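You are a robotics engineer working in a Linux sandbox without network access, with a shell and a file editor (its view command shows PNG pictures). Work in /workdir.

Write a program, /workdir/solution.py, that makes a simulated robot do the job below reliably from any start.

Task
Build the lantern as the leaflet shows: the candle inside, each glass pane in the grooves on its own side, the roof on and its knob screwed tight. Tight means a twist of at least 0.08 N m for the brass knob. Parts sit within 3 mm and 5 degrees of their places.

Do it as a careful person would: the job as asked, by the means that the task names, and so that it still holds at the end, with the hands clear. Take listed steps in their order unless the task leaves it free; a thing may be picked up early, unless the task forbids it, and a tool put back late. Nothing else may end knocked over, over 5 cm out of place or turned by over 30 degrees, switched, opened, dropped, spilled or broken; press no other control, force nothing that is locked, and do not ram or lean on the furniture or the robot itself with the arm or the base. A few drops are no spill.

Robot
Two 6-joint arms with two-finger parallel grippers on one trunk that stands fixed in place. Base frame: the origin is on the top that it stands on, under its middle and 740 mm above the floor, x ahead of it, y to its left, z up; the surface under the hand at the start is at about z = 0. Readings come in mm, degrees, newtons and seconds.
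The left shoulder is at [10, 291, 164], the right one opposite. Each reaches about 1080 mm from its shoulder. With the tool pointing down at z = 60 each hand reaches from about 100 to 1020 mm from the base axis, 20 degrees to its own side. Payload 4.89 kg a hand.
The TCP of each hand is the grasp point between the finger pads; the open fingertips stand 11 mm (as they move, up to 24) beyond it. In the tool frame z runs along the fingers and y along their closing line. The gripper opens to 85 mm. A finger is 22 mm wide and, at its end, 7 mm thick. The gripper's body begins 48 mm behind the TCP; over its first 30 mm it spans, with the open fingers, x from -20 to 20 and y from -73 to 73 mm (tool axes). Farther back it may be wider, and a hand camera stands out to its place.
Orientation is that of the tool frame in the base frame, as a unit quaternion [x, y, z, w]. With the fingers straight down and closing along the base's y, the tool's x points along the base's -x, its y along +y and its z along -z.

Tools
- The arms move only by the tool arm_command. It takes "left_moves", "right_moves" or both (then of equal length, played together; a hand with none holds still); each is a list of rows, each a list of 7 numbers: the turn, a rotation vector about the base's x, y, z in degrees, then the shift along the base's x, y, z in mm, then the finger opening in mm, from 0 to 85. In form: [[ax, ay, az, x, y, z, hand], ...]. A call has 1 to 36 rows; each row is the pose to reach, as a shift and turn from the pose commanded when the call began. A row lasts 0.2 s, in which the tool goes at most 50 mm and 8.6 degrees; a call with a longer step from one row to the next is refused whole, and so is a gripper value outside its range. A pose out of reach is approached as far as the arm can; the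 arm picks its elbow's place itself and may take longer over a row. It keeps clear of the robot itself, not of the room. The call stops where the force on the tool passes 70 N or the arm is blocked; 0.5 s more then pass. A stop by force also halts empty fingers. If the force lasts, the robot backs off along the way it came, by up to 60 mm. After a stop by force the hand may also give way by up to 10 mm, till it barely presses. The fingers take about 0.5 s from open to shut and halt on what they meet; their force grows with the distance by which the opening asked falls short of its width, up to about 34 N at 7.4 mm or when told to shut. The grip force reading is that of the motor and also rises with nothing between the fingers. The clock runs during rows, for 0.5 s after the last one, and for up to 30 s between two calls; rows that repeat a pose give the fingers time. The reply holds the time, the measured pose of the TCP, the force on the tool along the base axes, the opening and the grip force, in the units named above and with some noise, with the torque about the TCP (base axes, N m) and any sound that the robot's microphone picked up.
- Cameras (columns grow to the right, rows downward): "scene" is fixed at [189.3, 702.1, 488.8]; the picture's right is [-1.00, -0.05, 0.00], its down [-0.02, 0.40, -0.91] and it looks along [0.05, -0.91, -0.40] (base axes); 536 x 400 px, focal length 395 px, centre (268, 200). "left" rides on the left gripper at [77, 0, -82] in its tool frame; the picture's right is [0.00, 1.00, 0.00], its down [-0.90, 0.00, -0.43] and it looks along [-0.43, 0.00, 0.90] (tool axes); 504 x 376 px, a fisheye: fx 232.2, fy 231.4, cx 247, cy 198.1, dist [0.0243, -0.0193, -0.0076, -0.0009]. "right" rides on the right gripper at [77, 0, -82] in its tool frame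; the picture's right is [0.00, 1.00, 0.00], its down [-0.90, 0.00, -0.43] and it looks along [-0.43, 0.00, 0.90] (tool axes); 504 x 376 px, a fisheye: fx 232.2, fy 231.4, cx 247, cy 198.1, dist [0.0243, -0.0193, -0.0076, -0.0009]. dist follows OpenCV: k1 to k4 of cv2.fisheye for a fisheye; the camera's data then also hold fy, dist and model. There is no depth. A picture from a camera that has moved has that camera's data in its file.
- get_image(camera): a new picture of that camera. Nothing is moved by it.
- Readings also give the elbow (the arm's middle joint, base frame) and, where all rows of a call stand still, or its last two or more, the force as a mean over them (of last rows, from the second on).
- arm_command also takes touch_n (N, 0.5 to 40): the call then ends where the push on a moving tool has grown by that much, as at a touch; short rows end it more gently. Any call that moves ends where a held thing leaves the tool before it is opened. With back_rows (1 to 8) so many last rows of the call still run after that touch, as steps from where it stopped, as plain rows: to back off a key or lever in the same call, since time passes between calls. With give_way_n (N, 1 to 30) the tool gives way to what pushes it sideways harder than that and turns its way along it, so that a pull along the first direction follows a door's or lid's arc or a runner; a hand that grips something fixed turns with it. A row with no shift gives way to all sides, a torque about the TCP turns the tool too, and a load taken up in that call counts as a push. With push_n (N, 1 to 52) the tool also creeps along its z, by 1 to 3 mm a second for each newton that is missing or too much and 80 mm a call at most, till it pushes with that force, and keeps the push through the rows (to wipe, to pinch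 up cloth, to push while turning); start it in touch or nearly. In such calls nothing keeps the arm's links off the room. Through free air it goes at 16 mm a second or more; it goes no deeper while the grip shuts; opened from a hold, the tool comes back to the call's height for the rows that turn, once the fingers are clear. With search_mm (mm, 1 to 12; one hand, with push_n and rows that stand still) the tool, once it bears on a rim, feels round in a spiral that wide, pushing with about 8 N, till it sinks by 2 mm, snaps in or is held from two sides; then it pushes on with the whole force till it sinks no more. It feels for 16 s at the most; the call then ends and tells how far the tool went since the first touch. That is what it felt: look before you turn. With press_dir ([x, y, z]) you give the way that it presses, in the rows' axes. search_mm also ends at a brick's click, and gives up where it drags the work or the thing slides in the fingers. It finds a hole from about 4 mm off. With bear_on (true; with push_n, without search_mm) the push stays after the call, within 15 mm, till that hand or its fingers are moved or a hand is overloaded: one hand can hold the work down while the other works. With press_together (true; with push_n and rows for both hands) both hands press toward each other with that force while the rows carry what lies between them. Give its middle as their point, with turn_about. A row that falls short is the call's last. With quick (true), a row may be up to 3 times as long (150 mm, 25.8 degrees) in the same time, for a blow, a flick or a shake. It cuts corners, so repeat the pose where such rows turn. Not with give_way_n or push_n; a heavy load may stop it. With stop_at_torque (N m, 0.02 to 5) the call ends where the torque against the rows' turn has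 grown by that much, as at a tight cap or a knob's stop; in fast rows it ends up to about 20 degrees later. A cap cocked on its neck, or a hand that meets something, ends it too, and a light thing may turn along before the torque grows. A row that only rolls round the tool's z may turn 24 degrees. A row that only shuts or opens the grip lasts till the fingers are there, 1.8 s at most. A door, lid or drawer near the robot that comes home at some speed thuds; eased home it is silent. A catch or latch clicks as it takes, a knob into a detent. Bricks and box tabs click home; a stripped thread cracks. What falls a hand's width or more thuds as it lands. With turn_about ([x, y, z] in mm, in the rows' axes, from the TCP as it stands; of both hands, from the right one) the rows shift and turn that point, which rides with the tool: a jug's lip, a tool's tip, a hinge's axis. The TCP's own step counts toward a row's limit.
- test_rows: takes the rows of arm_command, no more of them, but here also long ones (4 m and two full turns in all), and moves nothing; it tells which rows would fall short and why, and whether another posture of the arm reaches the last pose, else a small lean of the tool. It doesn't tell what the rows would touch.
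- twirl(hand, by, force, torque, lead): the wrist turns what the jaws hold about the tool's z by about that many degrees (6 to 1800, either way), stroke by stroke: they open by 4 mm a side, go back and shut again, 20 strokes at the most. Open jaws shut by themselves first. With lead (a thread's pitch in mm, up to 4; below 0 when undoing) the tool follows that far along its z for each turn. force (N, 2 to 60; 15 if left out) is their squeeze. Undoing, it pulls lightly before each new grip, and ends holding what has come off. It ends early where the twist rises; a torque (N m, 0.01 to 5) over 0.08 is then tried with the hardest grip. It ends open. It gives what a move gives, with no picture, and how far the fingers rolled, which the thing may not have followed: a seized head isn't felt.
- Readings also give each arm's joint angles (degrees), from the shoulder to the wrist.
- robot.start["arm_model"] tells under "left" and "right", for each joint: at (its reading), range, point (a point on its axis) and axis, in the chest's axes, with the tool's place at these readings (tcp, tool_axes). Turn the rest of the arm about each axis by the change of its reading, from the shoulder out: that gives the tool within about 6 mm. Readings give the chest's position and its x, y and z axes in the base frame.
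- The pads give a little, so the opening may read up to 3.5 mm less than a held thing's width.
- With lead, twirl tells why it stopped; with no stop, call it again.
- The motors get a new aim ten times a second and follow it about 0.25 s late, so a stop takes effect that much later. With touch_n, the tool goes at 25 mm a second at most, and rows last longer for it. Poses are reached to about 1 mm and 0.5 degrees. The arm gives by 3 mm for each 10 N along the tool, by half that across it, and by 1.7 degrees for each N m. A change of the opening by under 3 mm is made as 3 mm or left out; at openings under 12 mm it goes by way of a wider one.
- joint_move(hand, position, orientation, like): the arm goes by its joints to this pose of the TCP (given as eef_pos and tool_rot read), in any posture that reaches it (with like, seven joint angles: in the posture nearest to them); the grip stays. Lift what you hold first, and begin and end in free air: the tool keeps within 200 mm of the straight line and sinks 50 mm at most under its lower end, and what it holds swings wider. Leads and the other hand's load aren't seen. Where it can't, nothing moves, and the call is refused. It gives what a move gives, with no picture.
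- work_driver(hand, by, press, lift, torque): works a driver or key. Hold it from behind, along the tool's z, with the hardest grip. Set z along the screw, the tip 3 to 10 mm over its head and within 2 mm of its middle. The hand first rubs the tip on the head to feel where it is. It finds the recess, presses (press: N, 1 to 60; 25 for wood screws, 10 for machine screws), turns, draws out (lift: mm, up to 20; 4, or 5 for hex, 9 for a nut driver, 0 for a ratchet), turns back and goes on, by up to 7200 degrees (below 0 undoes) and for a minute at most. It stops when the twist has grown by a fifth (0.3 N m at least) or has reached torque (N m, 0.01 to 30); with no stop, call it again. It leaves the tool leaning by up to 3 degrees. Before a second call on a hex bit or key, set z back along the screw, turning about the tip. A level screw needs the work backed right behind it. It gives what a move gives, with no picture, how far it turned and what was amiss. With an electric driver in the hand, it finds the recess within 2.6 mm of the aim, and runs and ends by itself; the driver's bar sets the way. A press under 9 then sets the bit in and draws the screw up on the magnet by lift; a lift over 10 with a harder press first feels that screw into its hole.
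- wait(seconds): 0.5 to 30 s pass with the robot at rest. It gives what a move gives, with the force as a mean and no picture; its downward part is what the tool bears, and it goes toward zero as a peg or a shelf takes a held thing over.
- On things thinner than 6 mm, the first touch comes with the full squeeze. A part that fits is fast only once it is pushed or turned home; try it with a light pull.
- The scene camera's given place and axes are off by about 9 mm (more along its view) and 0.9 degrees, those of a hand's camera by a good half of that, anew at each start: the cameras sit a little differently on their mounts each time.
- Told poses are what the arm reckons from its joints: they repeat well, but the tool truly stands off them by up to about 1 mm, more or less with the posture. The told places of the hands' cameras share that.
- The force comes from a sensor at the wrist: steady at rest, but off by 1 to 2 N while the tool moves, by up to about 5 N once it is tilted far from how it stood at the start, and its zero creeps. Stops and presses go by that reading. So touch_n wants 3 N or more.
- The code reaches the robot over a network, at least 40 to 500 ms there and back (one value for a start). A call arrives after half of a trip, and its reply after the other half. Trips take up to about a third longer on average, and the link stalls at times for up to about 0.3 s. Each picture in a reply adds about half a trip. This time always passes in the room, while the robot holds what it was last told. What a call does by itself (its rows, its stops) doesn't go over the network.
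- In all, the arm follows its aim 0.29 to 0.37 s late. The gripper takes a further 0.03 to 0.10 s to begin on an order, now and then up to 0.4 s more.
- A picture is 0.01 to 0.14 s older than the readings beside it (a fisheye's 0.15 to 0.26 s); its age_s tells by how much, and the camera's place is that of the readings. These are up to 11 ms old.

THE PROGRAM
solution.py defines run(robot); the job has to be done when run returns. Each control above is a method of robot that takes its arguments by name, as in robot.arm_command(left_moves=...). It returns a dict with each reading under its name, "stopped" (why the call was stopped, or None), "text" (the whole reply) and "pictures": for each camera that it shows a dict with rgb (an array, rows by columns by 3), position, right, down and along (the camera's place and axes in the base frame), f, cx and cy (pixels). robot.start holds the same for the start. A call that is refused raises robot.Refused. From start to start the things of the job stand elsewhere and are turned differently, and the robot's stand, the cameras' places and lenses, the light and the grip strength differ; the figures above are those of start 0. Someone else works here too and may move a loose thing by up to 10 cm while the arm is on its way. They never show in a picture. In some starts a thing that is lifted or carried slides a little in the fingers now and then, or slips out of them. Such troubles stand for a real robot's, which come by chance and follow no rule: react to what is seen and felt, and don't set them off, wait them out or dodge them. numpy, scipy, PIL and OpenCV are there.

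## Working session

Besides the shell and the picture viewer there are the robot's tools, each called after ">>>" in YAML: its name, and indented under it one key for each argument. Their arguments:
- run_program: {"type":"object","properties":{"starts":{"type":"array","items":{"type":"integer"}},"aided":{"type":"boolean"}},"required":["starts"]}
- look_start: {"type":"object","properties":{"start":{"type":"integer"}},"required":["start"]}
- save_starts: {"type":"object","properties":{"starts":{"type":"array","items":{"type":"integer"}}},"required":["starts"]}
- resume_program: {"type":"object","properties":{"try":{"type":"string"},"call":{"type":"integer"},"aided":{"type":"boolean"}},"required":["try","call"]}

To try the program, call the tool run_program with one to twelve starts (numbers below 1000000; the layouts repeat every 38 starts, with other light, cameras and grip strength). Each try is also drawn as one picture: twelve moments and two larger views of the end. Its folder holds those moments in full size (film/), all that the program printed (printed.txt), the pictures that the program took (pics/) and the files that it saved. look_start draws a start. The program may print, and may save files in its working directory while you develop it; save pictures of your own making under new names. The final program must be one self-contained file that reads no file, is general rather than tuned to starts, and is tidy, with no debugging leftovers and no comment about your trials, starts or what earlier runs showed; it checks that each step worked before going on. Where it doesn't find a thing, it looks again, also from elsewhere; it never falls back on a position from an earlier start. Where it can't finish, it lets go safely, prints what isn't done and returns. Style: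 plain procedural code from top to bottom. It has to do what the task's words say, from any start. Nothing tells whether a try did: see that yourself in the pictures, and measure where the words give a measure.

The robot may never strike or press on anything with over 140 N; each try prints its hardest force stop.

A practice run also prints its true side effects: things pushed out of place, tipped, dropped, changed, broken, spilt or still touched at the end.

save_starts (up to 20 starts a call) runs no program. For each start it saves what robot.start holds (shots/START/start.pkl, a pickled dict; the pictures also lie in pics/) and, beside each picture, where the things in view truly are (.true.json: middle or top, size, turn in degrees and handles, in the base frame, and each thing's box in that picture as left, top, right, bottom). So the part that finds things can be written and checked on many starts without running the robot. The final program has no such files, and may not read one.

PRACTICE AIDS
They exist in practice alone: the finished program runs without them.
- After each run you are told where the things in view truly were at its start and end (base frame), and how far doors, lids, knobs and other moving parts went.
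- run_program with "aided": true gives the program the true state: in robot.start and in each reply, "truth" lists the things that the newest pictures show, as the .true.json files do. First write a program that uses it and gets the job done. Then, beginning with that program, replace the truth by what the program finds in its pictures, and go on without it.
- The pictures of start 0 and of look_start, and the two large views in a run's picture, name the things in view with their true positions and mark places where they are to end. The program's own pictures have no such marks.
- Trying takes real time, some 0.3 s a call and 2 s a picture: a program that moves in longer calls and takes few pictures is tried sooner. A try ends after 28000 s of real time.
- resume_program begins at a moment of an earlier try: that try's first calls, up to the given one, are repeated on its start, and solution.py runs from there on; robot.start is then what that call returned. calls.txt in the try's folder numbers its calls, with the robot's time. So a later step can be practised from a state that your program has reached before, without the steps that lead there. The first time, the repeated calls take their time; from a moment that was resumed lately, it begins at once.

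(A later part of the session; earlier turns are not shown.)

```bash
cd /workdir; ls; ls dev; wc -l dev/*.py
```

```text
dev
pics
runs
shots
solution.py
start0
tmp
base.py
build.sh
cal0.py
cal1.py
cal2.py
cal3.py
cal4.py
col.py
core.py
dbg.py
e1.py
e2.py
e3.py
e4.py
e5.py
e6.py
e7.py
e8.py
ed.py
ends.py
ev.py
fallen.py
feas.py
feas2.py
find.py
fit.py
fl.py
geo.py
geo2.py
job.py
kn.py
lib.py
main.py
mkends.py
mkpc.py
mont.py
pc.py
pecks.sh
plan.py
prep.py
res.py
rescue.py
rs.sh
rsum.sh
s.sh
seg.sh
slides.py
sum.sh
survey.py
t.py
t2.py
t3.py
t4.py
t5.py
t6.py
t7.py
t8.py
tfind.py
tmp_edit.py
view.py
x.py
xdrop.py
y.py
z.py
    45 dev/base.py
    80 dev/cal0.py
    15 dev/cal1.py
    26 dev/cal2.py
    28 dev/cal3.py
    26 dev/cal4.py
    45 dev/col.py
   329 dev/core.py
   103 dev/dbg.py
    56 dev/e1.py
    78 dev/e2.py
    55 dev/e3.py
    23 dev/e4.py
    26 dev/e5.py
    26 dev/e6.py
    31 dev/e7.py
    23 dev/e8.py
    12 dev/ed.py
    29 dev/ends.py
    42 dev/ev.py
   187 dev/fallen.py
    60 dev/feas.py
    32 dev/feas2.py
    92 dev/find.py
   214 dev/fit.py
    17 dev/fl.py
    26 dev/geo.py
    22 dev/geo2.py
   374 dev/job.py
    21 dev/kn.py
    45 dev/lib.py
    89 dev/main.py
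    29 dev/mkends.py
    12 dev/mkpc.py
    11 dev/mont.py
    11 dev/pc.py
   172 dev/plan.py
    12 dev/prep.py
     6 dev/res.py
   229 dev/rescue.py
    24 dev/slides.py
   136 dev/survey.py
    16 dev/t.py
     8 dev/t2.py
   199 dev/t3.py
     5 dev/t4.py
    12 dev/t5.py
     7 dev/t6.py
    10 dev/t7.py
    25 dev/t8.py
    21 dev/tfind.py
    25 dev/tmp_edit.py
    18 dev/view.py
    12 dev/x.py
    21 dev/xdrop.py
    12 dev/y.py
    11 dev/z.py
  3321 total
```

```bash
cd /workdir; cat dev/core.py dev/plan.py
```

```text
from itertools import product

import cv2
import numpy as np
from scipy.ndimage import gaussian_filter1d
from scipy.optimize import least_squares
from scipy.spatial.transform import Rotation

HANDS = ("left", "right")
SIDE = {"left": 1, "right": -1}
OTHER = {"left": "right", "right": "left"}
DOWN = np.diag([-1.0, 1.0, -1.0])
UP = np.array([0.0, 0.0, 1.0])
CAMERA_AT = np.array([77.0, 0.0, -82.0])

PANES = ("red", "yellow", "green", "blue")
POSTS = ("post 1", "post 2", "post 3", "post 4")
PARTS = ("candle", *POSTS, *PANES, "roof", "knob")
COLOURS = (*PANES, "white", "dark", "walnut", "copper", "brass", "wood")

state = {}


class Trouble(Exception):
    """A step did not work out."""


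# ---------------------------------------------------------------- geometry

def vec(*values):
    return np.array(values, float)


def at_height(point, z):
    return vec(point[0], point[1], z)


def wrap(angle, period=360.0):
    return (angle + period / 2) % period - period / 2


def turn(rotvec):
    return Rotation.from_rotvec(rotvec, degrees=True).as_matrix()


def turn_of(matrix):
    return Rotation.from_matrix(matrix).as_rotvec(degrees=True)


def spin(yaw):
    return turn([0.0, 0.0, yaw])


def heading(direction):
    return float(np.degrees(np.arctan2(direction[1], direction[0])))


def frame(position, axes=None):
    pose = np.eye(4)
    pose[:3, 3] = position
    if axes is not None:
        pose[:3, :3] = axes
    return pose


def standing(position, yaw=0.0):
    return frame(position, spin(yaw))


def pointing_down(position, yaw):
    return frame(position, spin(yaw) @ DOWN)


def shifted(pose, shift):
    return frame(pose[:3, 3] + shift, pose[:3, :3])


def moved(pose, about, shift, rotvec):
    """The pose, shifted along and turned about the axes of another frame."""
    return about @ frame(shift, turn(rotvec)) @ np.linalg.inv(about) @ pose


def at_level(pose, z):
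    return frame(at_height(pose[:3, 3], z), pose[:3, :3])


def raised(pose, z):
    """The pose, lifted to the height z if it is below it."""
    return at_level(pose, max(z, pose[2, 3]))


def apply(pose, points):
    return np.asarray(points, float) @ pose[:3, :3].T + pose[:3, 3]


def ring(radius, z, count=8, first=0.0):
    angles = np.radians(first + 360 * np.arange(count) / count)
    return np.stack([radius * np.cos(angles), radius * np.sin(angles), np.full(count, float(z))], 1)


def lattice(*axes):
    return np.array(list(product(*axes)), float)


def yaw_of(pose):
    return heading(pose[:3, 0])


def lean_of(pose):
    return float(np.degrees(np.arccos(min(1.0, abs(pose[2, 2])))))


SOCKETS = [standing(spin(yaw) @ vec(-45, -45, 4), yaw) for yaw in (0, 90, 180, 270)]


def gap_between(a, b):
    return np.linalg.norm(a[:3, 3] - b[:3, 3]), np.linalg.norm(turn_of(a[:3, :3] @ b[:3, :3].T))


# ---------------------------------------------------------------- moving the arms

def order(method, **arguments):
    try:
        state["reply"] = getattr(state["robot"], method)(**arguments)
    except state["robot"].Refused as refusal:
        raise Trouble(f"the robot refused a move: {refusal}")
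    return state["reply"]


def reading(hand, name):
    return np.array(state["reply"][hand + "_" + name], float)


def tool_pose(hand):
    return frame(reading(hand, "eef_pos"), Rotation.from_quat(reading(hand, "tool_rot")).as_matrix())


def row_to(aim, pose, gap):
    rotation = turn_of(pose[:3, :3] @ aim[:3, :3].T)
    return [float(v) for v in (*rotation, *(pose[:3, 3] - aim[:3, 3]), gap)]


def steps_between(a, b, step, swing=8.0):
    rotation = turn_of(b[:3, :3] @ a[:3, :3].T)
    shift = b[:3, 3] - a[:3, 3]
    count = max(1, int(np.ceil(max(np.linalg.norm(shift) / step, np.linalg.norm(rotation) / swing))))
    return [frame(a[:3, 3] + shift * k / count, turn(rotation * k / count) @ a[:3, :3])
            for k in range(1, count + 1)]


def move(hand, *poses, gap=None, step=40.0, rest=1, **options):
    """Take the tool through the poses in straight lines; returns why it stopped, or None."""
    arm = state[hand]
    arm["gap"] = arm["gap"] if gap is None else gap
    path = [arm["aim"]]
    for pose in poses or [arm["aim"]]:
        path += steps_between(path[-1], pose, step)
    path = path[1:] + [path[-1]] * rest
    for first in range(0, len(path), 36):
        part = path[first:first + 36]
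        rows = [row_to(arm["aim"], pose, arm["gap"]) for pose in part]
        reply = order("arm_command", **{hand + "_moves": rows}, **options)
        off, twist = gap_between(tool_pose(hand), part[-1])
        short = off > 6 or twist > 3
        if reply["stopped"] or short:
            arm["aim"] = tool_pose(hand)
            return reply["stopped"] or "it fell short"
        arm["aim"] = part[-1]
    return None


def go(hand, *poses, **options):
    reason = move(hand, *poses, **options)
    if reason:
        raise Trouble(f"the {hand} arm stopped: {reason}")


# ---------------------------------------------------------------- cameras

def axes_of(picture):
    u, _, v = np.linalg.svd(np.stack([picture["right"], picture["down"], picture["along"]], 1))
    return u @ v


def corrected(picture, fix):
    """The camera of a picture with the found errors of its mount and lens taken out."""
    return {"rgb": picture["rgb"], "picture": picture,
            "pose": frame(picture["position"], axes_of(picture)) @ frame(fix[:3], turn(fix[3:6])),
            "focal": vec(picture["f"], picture["fy"]) * (1 + fix[6] / 100),
            "centre": vec(picture["cx"], picture["cy"]) + fix[7:9],
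            "dist": np.asarray(picture["dist"], float) + [fix[9] / 100, 0, 0, 0]}


def project(view, points):
    local = (np.asarray(points, float) - view["pose"][:3, 3]) @ view["pose"][:3, :3]
    radius = np.hypot(local[..., 0], local[..., 1]) + 1e-9
    angle = np.arctan2(radius, local[..., 2])
    bent = angle * np.polyval([*view["dist"][::-1], 1], np.minimum(angle, 1.35) ** 2)
    return view["centre"] + view["focal"] * local[..., :2] * (bent / radius)[..., None]


def rays(view, pixels):
    flat = (np.asarray(pixels, float) - view["centre"]) / view["focal"]
    bent = np.linalg.norm(flat, axis=-1) + 1e-9
    angle = bent
    for _ in range(5):
        angle = bent / np.polyval([*view["dist"][::-1], 1], np.minimum(angle, 1.35) ** 2)
    local = np.concatenate([flat * (np.sin(angle) / bent)[..., None], np.cos(angle)[..., None]], -1)
    return local @ view["pose"][:3, :3].T


def on_level(view, pixels, z):
    origin, way = view["pose"][:3, 3], rays(view, pixels)
    return origin + way * ((z - origin[2]) / np.minimum(way[..., 2], -1e-3))[..., None]


def sample(image, pixels, smooth=cv2.INTER_LINEAR):
    pixels = np.asarray(pixels, np.float32)
    return cv2.remap(image, pixels[..., 0], pixels[..., 1], smooth)


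def level_grid(centre, half, pitch, z):
    xs, ys = (middle + np.arange(-reach, reach + pitch / 2, pitch) for middle, reach in zip(centre, half * np.ones(2)))
    return np.stack(np.broadcast_arrays(xs[None, :], ys[:, None], float(z)), -1)


def unhidden(view, points, screens=()):
    """Which points lie in the picture, clear of the hand's own fingers and of the given blocks."""
    pixels = project(view, points)
    height, width = view["rgb"].shape[:2]
    inside = (np.abs(pixels - [width / 2, height / 2]) < [width / 2 - 4, height / 2 - 4]).all(-1)
    inside &= np.linalg.norm(pixels - [width / 2, height / 2], axis=-1) < 0.48 * width
    to_tool = np.linalg.inv(view["tool"])
    eye, local = apply(to_tool, view["pose"][:3, 3]), apply(to_tool, points)
    tips = 26 - 13 * (view["gap"] / 85) ** 2
    for x in (12.0, 0.0, -12.0):
        share = (eye[0] - x) / np.maximum(eye[0] - local[..., 0], 1e-6)
        cut = eye + (local - eye) * share[..., None]
        fingers = (np.abs(cut[..., 1]) > view["gap"] / 2 - 1) & (np.abs(cut[..., 1]) < 75) & (cut[..., 2] < tips)
        inside &= ~((share < 1) & (fingers | (cut[..., 2] < -40)))
    for pose, (x, y, low, high) in screens:
        eye = (view["pose"][:3, 3] - pose[:3, 3]) @ pose[:3, :3]
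        way = (points - view["pose"][:3, 3]) @ pose[:3, :3] + 1e-9
        near, far = (vec(-x, -y, low) + 0.5 - eye) / way, (vec(x, y, high) - 0.5 - eye) / way
        enter, leave = np.minimum(near, far).max(-1), np.maximum(near, far).min(-1)
        inside &= ~((enter < np.minimum(leave, 1)) & (leave > 0))
    return inside


def look(hand):
    order("wait", seconds=0.5)
    picture = state["robot"].get_image(camera=hand)["pictures"][hand]
    tool = frame(reading(hand, "eef_pos"), axes_of(picture) @ state[hand]["mount"])
    view = corrected({**picture, "position": apply(tool, CAMERA_AT)}, state[hand]["fix"])
    held = state[hand]["held"]
    load = {held["name"]: tool @ np.linalg.inv(held["grip"])} if held else {}
    return {**view, "tool": tool, "gap": float(reading(hand, "finger_gap")), "load": load}


def table_grain(view, grid):
    """The table's fine markings as seen from above, and where they can be trusted."""
    rgb = view["rgb"].astype(np.float32)
    woody = ((rgb[..., 0] > 60) & (rgb[..., 0] > 1.2 * rgb[..., 2])).astype(np.uint8)
    woody = cv2.erode(cv2.morphologyEx(woody, cv2.MORPH_CLOSE, np.ones((5, 5))), np.ones((5, 5)))
    pixels = project(view, grid)
    grain = sample(np.log(rgb.mean(2) + 8), pixels, cv2.INTER_CUBIC)
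    offset = grid - view["pose"][:3, 3]
    steep = np.hypot(offset[..., 0], offset[..., 1]) < -1.15 * offset[..., 2]
    usable = sample(woody, pixels, cv2.INTER_NEAREST) * steep
    return cv2.GaussianBlur(grain, (0, 0), 1) - cv2.GaussianBlur(grain, (0, 0), 4), usable


def match_grain(first, second, grid, reach):
    """Pairs of table points at which two top views show the same marking."""
    half = 14
    rim = half + reach + 1
    usable = np.zeros_like(first[1])
    usable[rim:-rim, rim:-rim] = cv2.erode(first[1] & second[1], np.ones((33, 33)))[rim:-rim, rim:-rim]
    corners = cv2.goodFeaturesToTrack(first[0], 250, 0.003, 14, mask=usable, blockSize=9)
    pairs = []
    for x, y in [] if corners is None else corners[:, 0].astype(int):
        window = second[0][y - rim + 1:y + rim, x - rim + 1:x + rim]
        score = cv2.matchTemplate(window, first[0][y - half:y + half + 1, x - half:x + half + 1], cv2.TM_CCOEFF_NORMED)
        _, best, _, (i, j) = cv2.minMaxLoc(score)
        if best < 0.7 or min(i, j) == 0 or max(i, j) == 2 * reach:
            continue
        s = score[j - 1:j + 2, i - 1:i + 2]
        skew = (s[2, 2] + s[0, 0] - s[2, 0] - s[0, 2]) / 4
        curve = np.array([[s[1, 0] + s[1, 2] - 2 * best, skew], [skew, s[0, 1] + s[2, 1] - 2 * best]])
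        if np.linalg.eigvalsh(curve)[1] < -0.03:
            slide = vec(i, j) - reach - np.linalg.solve(curve, [(s[1, 2] - s[1, 0]) / 2, (s[2, 1] - s[0, 1]) / 2])
            pairs.append([grid[y, x], grid[y, x] + vec(*slide, 0)])
    return np.array(pairs).reshape(-1, 2, 3)


def calibrate(views):
    """Errors of a hand camera's mount and lens, from views of the table that have to agree.

    Also returns at how many points the views agree that were taken with the hand turned differently.
    """
    spread = vec(3, 3, 6, 0.6, 0.6, 0.6, 3, 3, 3, 3, 0.15, 0.15)
    grid = level_grid(np.mean([view["tool"][:3, 3] for view in views], 0), 330, 1.0, 0)

    def adjusted(fix):
        result = [corrected(view["picture"], fix) for view in views]
        for new, view in zip(result, views):
            pivot = view["tool"][:3, 3]
            new["pose"] = frame(pivot, turn([fix[10], fix[11], 0])) @ frame(-pivot) @ new["pose"]
        return result

    def misfit(fix):
        cameras = adjusted(fix)
        apart = np.concatenate([(on_level(cameras[i], a, 0) - on_level(cameras[j], b, 0))[:, :2].ravel()
                                for i, j, a, b in links])
        return np.r_[np.sign(apart) * np.sqrt(np.log1p((apart / scatter) ** 2)), 3 * fix / spread]

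    fix = np.zeros(12)
    for reach, scatter in ((50, 5.0), (8, 1.5), (4, 0.6), (2, 0.3)):
        cameras = adjusted(fix)
        grains = [table_grain(camera, grid) for camera in cameras]
        links = []
        for j in range(len(views)):
            for i in range(j):
                pairs = match_grain(grains[i], grains[j], grid, reach)
                links.append((i, j, project(cameras[i], pairs[:, 0]), project(cameras[j], pairs[:, 1])))
        solved = least_squares(misfit, fix, x_scale=spread, max_nfev=25)
        fix = solved.x
    turned = np.concatenate([np.full(len(a), gap_between(views[i]["tool"], views[j]["tool"])[1] > 45) for i, j, a, _ in links])
    return fix, int((turned & (np.abs(solved.fun[:-12]).reshape(-1, 2) < 1).all(1)).sum())

# ---------------------------------------------------------------- keeping clear

BLOCKS = {"base": [(60, 60, 0, 22)], "candle": [(17, 17, 0, 33)], "knob": [(12, 12, 0, 26)],
          "roof": [(60, 60, 0, 14), (35, 35, 0, 26), (13, 13, 0, 64)], "post": [(8, 8, 0, 130)],
          "pane": [(41, 2, 0, 108)], "rack": [(32, 32, 0, 22)], "tray": [(57, 30, 0, 20)],
          "leaflet": [(210, 165, -130, 0)]}
STAND = [(frame([0, 0, 0]), (48, 48, 0, 60)), (frame([0, 0, 0]), (76, 27, 60, 112)),
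         (frame([0, 0, 100], turn([0, -15, 0])), (22, 15, 0, 800))]


def kind(name):
    return "pane" if name in PANES else name.split()[0]


def arm_points(hand, poses):
    """Shoulder, elbow, wrist points and sideways direction for tool poses, and how far inside its range the arm is."""
    side, shoulder = SIDE[hand], state[hand]["shoulder"]
    along = poses[:, :3, 2]
    wrist = poses[:, :3, 3] - 242 * along
    offset = wrist - shoulder
    radius = np.hypot(offset[:, 0], offset[:, 1])
    azimuth = np.arctan2(offset[:, 1], offset[:, 0]) + side * np.arcsin(np.minimum(1, 134 / radius))
    ahead = np.stack([np.cos(azimuth), np.sin(azimuth), 0 * azimuth], 1)
    inward = side * np.cross(ahead, UP)
    link = side * np.cross(inward, along)
    bent = np.linalg.norm(link, axis=1)
    link /= bent[:, None] + 1e-9
    forearm = wrist - 100 * link - 134 * inward
    span = np.linalg.norm(forearm - shoulder, axis=1)
    rise = np.arctan2(forearm[:, 2] - shoulder[2], ((forearm - shoulder) * ahead).sum(1))
    rise += np.arccos(np.clip((span ** 2 + 425 ** 2 - 392 ** 2) / (850 * span), -1, 1))
    elbow = shoulder + 425 * (np.cos(rise)[:, None] * ahead + np.sin(rise)[:, None] * UP)
    roll = np.degrees(np.arccos(np.clip(-(poses[:, :3, 0] * link).sum(1), -1, 1)))
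    slack = np.min([radius - 155, 812 - span, span - 150, 3 * (171 - roll), 200 * (bent - 0.55),
                    3 * (110 - np.degrees(np.abs(azimuth)))], 0)
    return shoulder + 0 * elbow, elbow, forearm, wrist, inward, slack


def beads(a, b, radius, count):
    """Spheres (x, y, z, radius) strung from a to b."""
    centres = np.stack([a + (b - a) * t for t in np.linspace(0, 1, count)], -2)
    return np.concatenate([centres, np.full(centres.shape[:-1] + (1,), float(radius))], -1)


def hand_spheres(gap):
    tips = 24 - 13 * (gap / 85) ** 2
    spheres = [(0, 0, -122, 40), (0, 0, -160, 42), (0, 0, -200, 42), (80, 0, -88, 27), (52, 0, -120, 20), (0, 0, -70, 22)]
    spheres += [(-44, y, -96, 20) for y in (-18, 0, 18)]
    for side in (-1, 1):
        spheres += [(x, side * (gap / 2 + 5), tips - 6, 6) for x in (-6, 6)]
        spheres += [(x, side * (gap / 2 + 8), tips - 18, 8) for x in (-4, 4)]
        spheres += [(0, side * (gap / 2 + 12), -18, 14), (0, side * (gap / 4 + 33), -45, 19), (0, side * 45, -72, 22),
                    (0, side * 22, -85, 24)]
    return np.array(spheres, float)


def arm_spheres(hand, poses, gap, load=()):
    """Spheres around the shoulder, the rest of the arm and the hand with its load, and the arm's slack."""
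    shoulder, elbow, forearm, wrist, inward, slack = arm_points(hand, poses)
    upper = np.concatenate([beads(shoulder - 120 * UP, shoulder, 68, 4),
                            beads(shoulder + 55 * inward, shoulder + 165 * inward, 62, 4),
                            beads(shoulder + 138 * inward, elbow + 138 * inward, 54, 9)], 1)
    lower = np.concatenate([beads(elbow + 20 * inward, elbow + 150 * inward, 58, 3), beads(elbow, forearm, 46, 9),
                            beads(forearm, forearm + 134 * inward, 46, 4), beads(forearm + 134 * inward, wrist, 46, 3)], 1)
    pieces = [hand_spheres(gap)] + ([np.array(load)] if len(load) else [])
    tool = np.concatenate([np.broadcast_to(piece, (len(poses), *piece.shape[-2:])) for piece in pieces], 1)
    tool[..., :3] = np.einsum("nij,nkj->nki", poses[:, :3, :3], tool[..., :3]) + poses[:, None, :3, 3]
    return upper, lower, tool, slack


def blocks(things, without=()):
    return [(pose, size) for name, pose in things.items() if name not in without for size in BLOCKS[kind(name)]]


def from_blocks(spheres, listed):
    """Least distance of each row of spheres from the blocks."""
    least = np.full(spheres.shape[:-1], np.inf)
    for pose, (x, y, low, high) in listed:
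        local = (spheres[..., :3] - pose[:3, 3]) @ pose[:3, :3] - [0, 0, (low + high) / 2]
        least = np.minimum(least, np.linalg.norm(np.maximum(np.abs(local) - [x, y, (high - low) / 2], 0), axis=-1))
    return (least - spheres[..., 3]).min(-1)


def from_spheres(a, b):
    apart = np.linalg.norm(a[:, :, None, :3] - b[:, None, :, :3], axis=-1)
    return (apart - a[:, :, None, 3] - b[:, None, :, 3]).min((1, 2))


def clearance(hand, poses, gap, without=(), load=()):
    """How much room is left at each pose; below zero it is out of reach or touches something."""
    upper, lower, tool, slack = arm_spheres(hand, np.array(poses), gap, load)
    other = state[OTHER[hand]]
    pose, opening, margin = (other["aim"], other["gap"], 0) if other["held"] else (parked(OTHER[hand]), 85, 20)
    neighbour = np.concatenate(arm_spheres(OTHER[hand], pose[None], opening)[:3], 1)
    arm = np.concatenate([upper[:, 4:], lower], 1)
    bulk = np.concatenate([lower, tool[:, tool[0, :, 3] > 10]], 1)
    return np.min([slack, (bulk[..., 2] - bulk[..., 3]).min(1), from_blocks(arm, blocks(state["things"]) + STAND) - 4,
                   from_blocks(tool, blocks(state["things"], without) + STAND),
                   from_spheres(tool, upper) - 18, from_spheres(np.concatenate([arm, tool], 1), neighbour) - margin], 0)


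def corners_of(listed):
    """The corners of blocks and the middles of their upper and lower edges."""
    return np.concatenate([apply(pose, lattice([-x, 0, x], [-y, 0, y], [low, high])) for pose, (x, y, low, high) in listed])


def load_spheres(name, grip):
    corners = corners_of(blocks({name: np.linalg.inv(grip)}))
    return np.c_[corners, np.full(len(corners), 5.0)]


def hang_of(pose, load):
    """How far the fingers or their load reach below the tool."""
    return max([26.0] + [-(pose[:3, :3] @ sphere[:3])[2] for sphere in load])


def travel_height(hang):
    """Height of the tool at which what hangs below it passes over all the parts."""
    return corners_of(blocks(state["things"], ["leaflet"]) + STAND[:2])[:, 2].max() + 28 + hang


def load_of(hand):
    held = state[hand]["held"]
    return load_spheres(held["name"], held["grip"]) if held else ()


def swing(start, goal, vias, extra):
    """Poses along straight legs, the tool turning about the vertical the short way plus extra degrees."""
    angle = wrap(heading(goal[:3, 1]) - heading(start[:3, 1])) + extra
    rest = turn_of(spin(-angle) @ goal[:3, :3] @ start[:3, :3].T)
    corners = np.array([start[:3, 3], *vias, goal[:3, 3]])
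    marks = np.r_[0, np.cumsum(np.linalg.norm(np.diff(corners, axis=0), axis=1) + 1e-6)]
    count = 1 + int(max(marks[-1] / 38, (abs(angle) + np.linalg.norm(rest)) / 7.5))
    return [frame([np.interp(t * marks[-1], marks, corners[:, k]) for k in range(3)],
                  spin(angle * t) @ turn(rest * t) @ start[:3, :3]) for t in np.linspace(0, 1, count + 1)]


def travel(hand, goal, gap=None):
    """Go up, over everything and down to the goal by the route that leaves most room."""
    arm = state[hand]
    if gap_between(goal, parked(hand))[0] > 10:
        make_way_for(hand)
    if np.linalg.norm((goal - arm["aim"])[:2, 3]) < 6 and gap_between(goal, arm["aim"])[1] < 5:
        return go(hand, goal, gap=gap)
    load = load_of(hand)
    level = travel_height(max(hang_of(arm["aim"], load), hang_of(goal, load)))
    routes = []
    for height in (level, level + 70, level + 150):
        for vias in ([], [(320, 0)], [(280, 120 * SIDE[hand])], [(330, -150 * SIDE[hand])], [(430, 150 * SIDE[hand])]):
            for extra in (0, 360, -360):
                path = swing(raised(arm["aim"], height), raised(goal, height), [at_height(v, height) for v in vias], extra)
                room = clearance(hand, path, max(arm["gap"], gap or 0), load=load)
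                cost = 0.05 * len(path) + 0.01 * (height - level) + 0.1 * np.maximum(-room, 0).sum()
                routes.append((min(room.min(), 15) - cost, room, path))
        if max(route[1].min() for route in routes) > 8:
            break
    _, room, path = max(routes, key=lambda route: route[0])
    if room.min() < min(-6, max(-16, min(room[0], room[-1]) - 2)):
        raise Trouble(f"no free way for the {hand} arm")
    go(hand, path[0], rest=0)
    go(hand, *path[1:], goal, gap=gap)


def parked(hand):
    return pointing_down([190, 170 * SIDE[hand], 640], 0)


def make_way_for(hand):
    other = OTHER[hand]
    if not state[other]["held"] and gap_between(state[other]["aim"], parked(other))[0] > 10:
        travel(other, parked(other))
```

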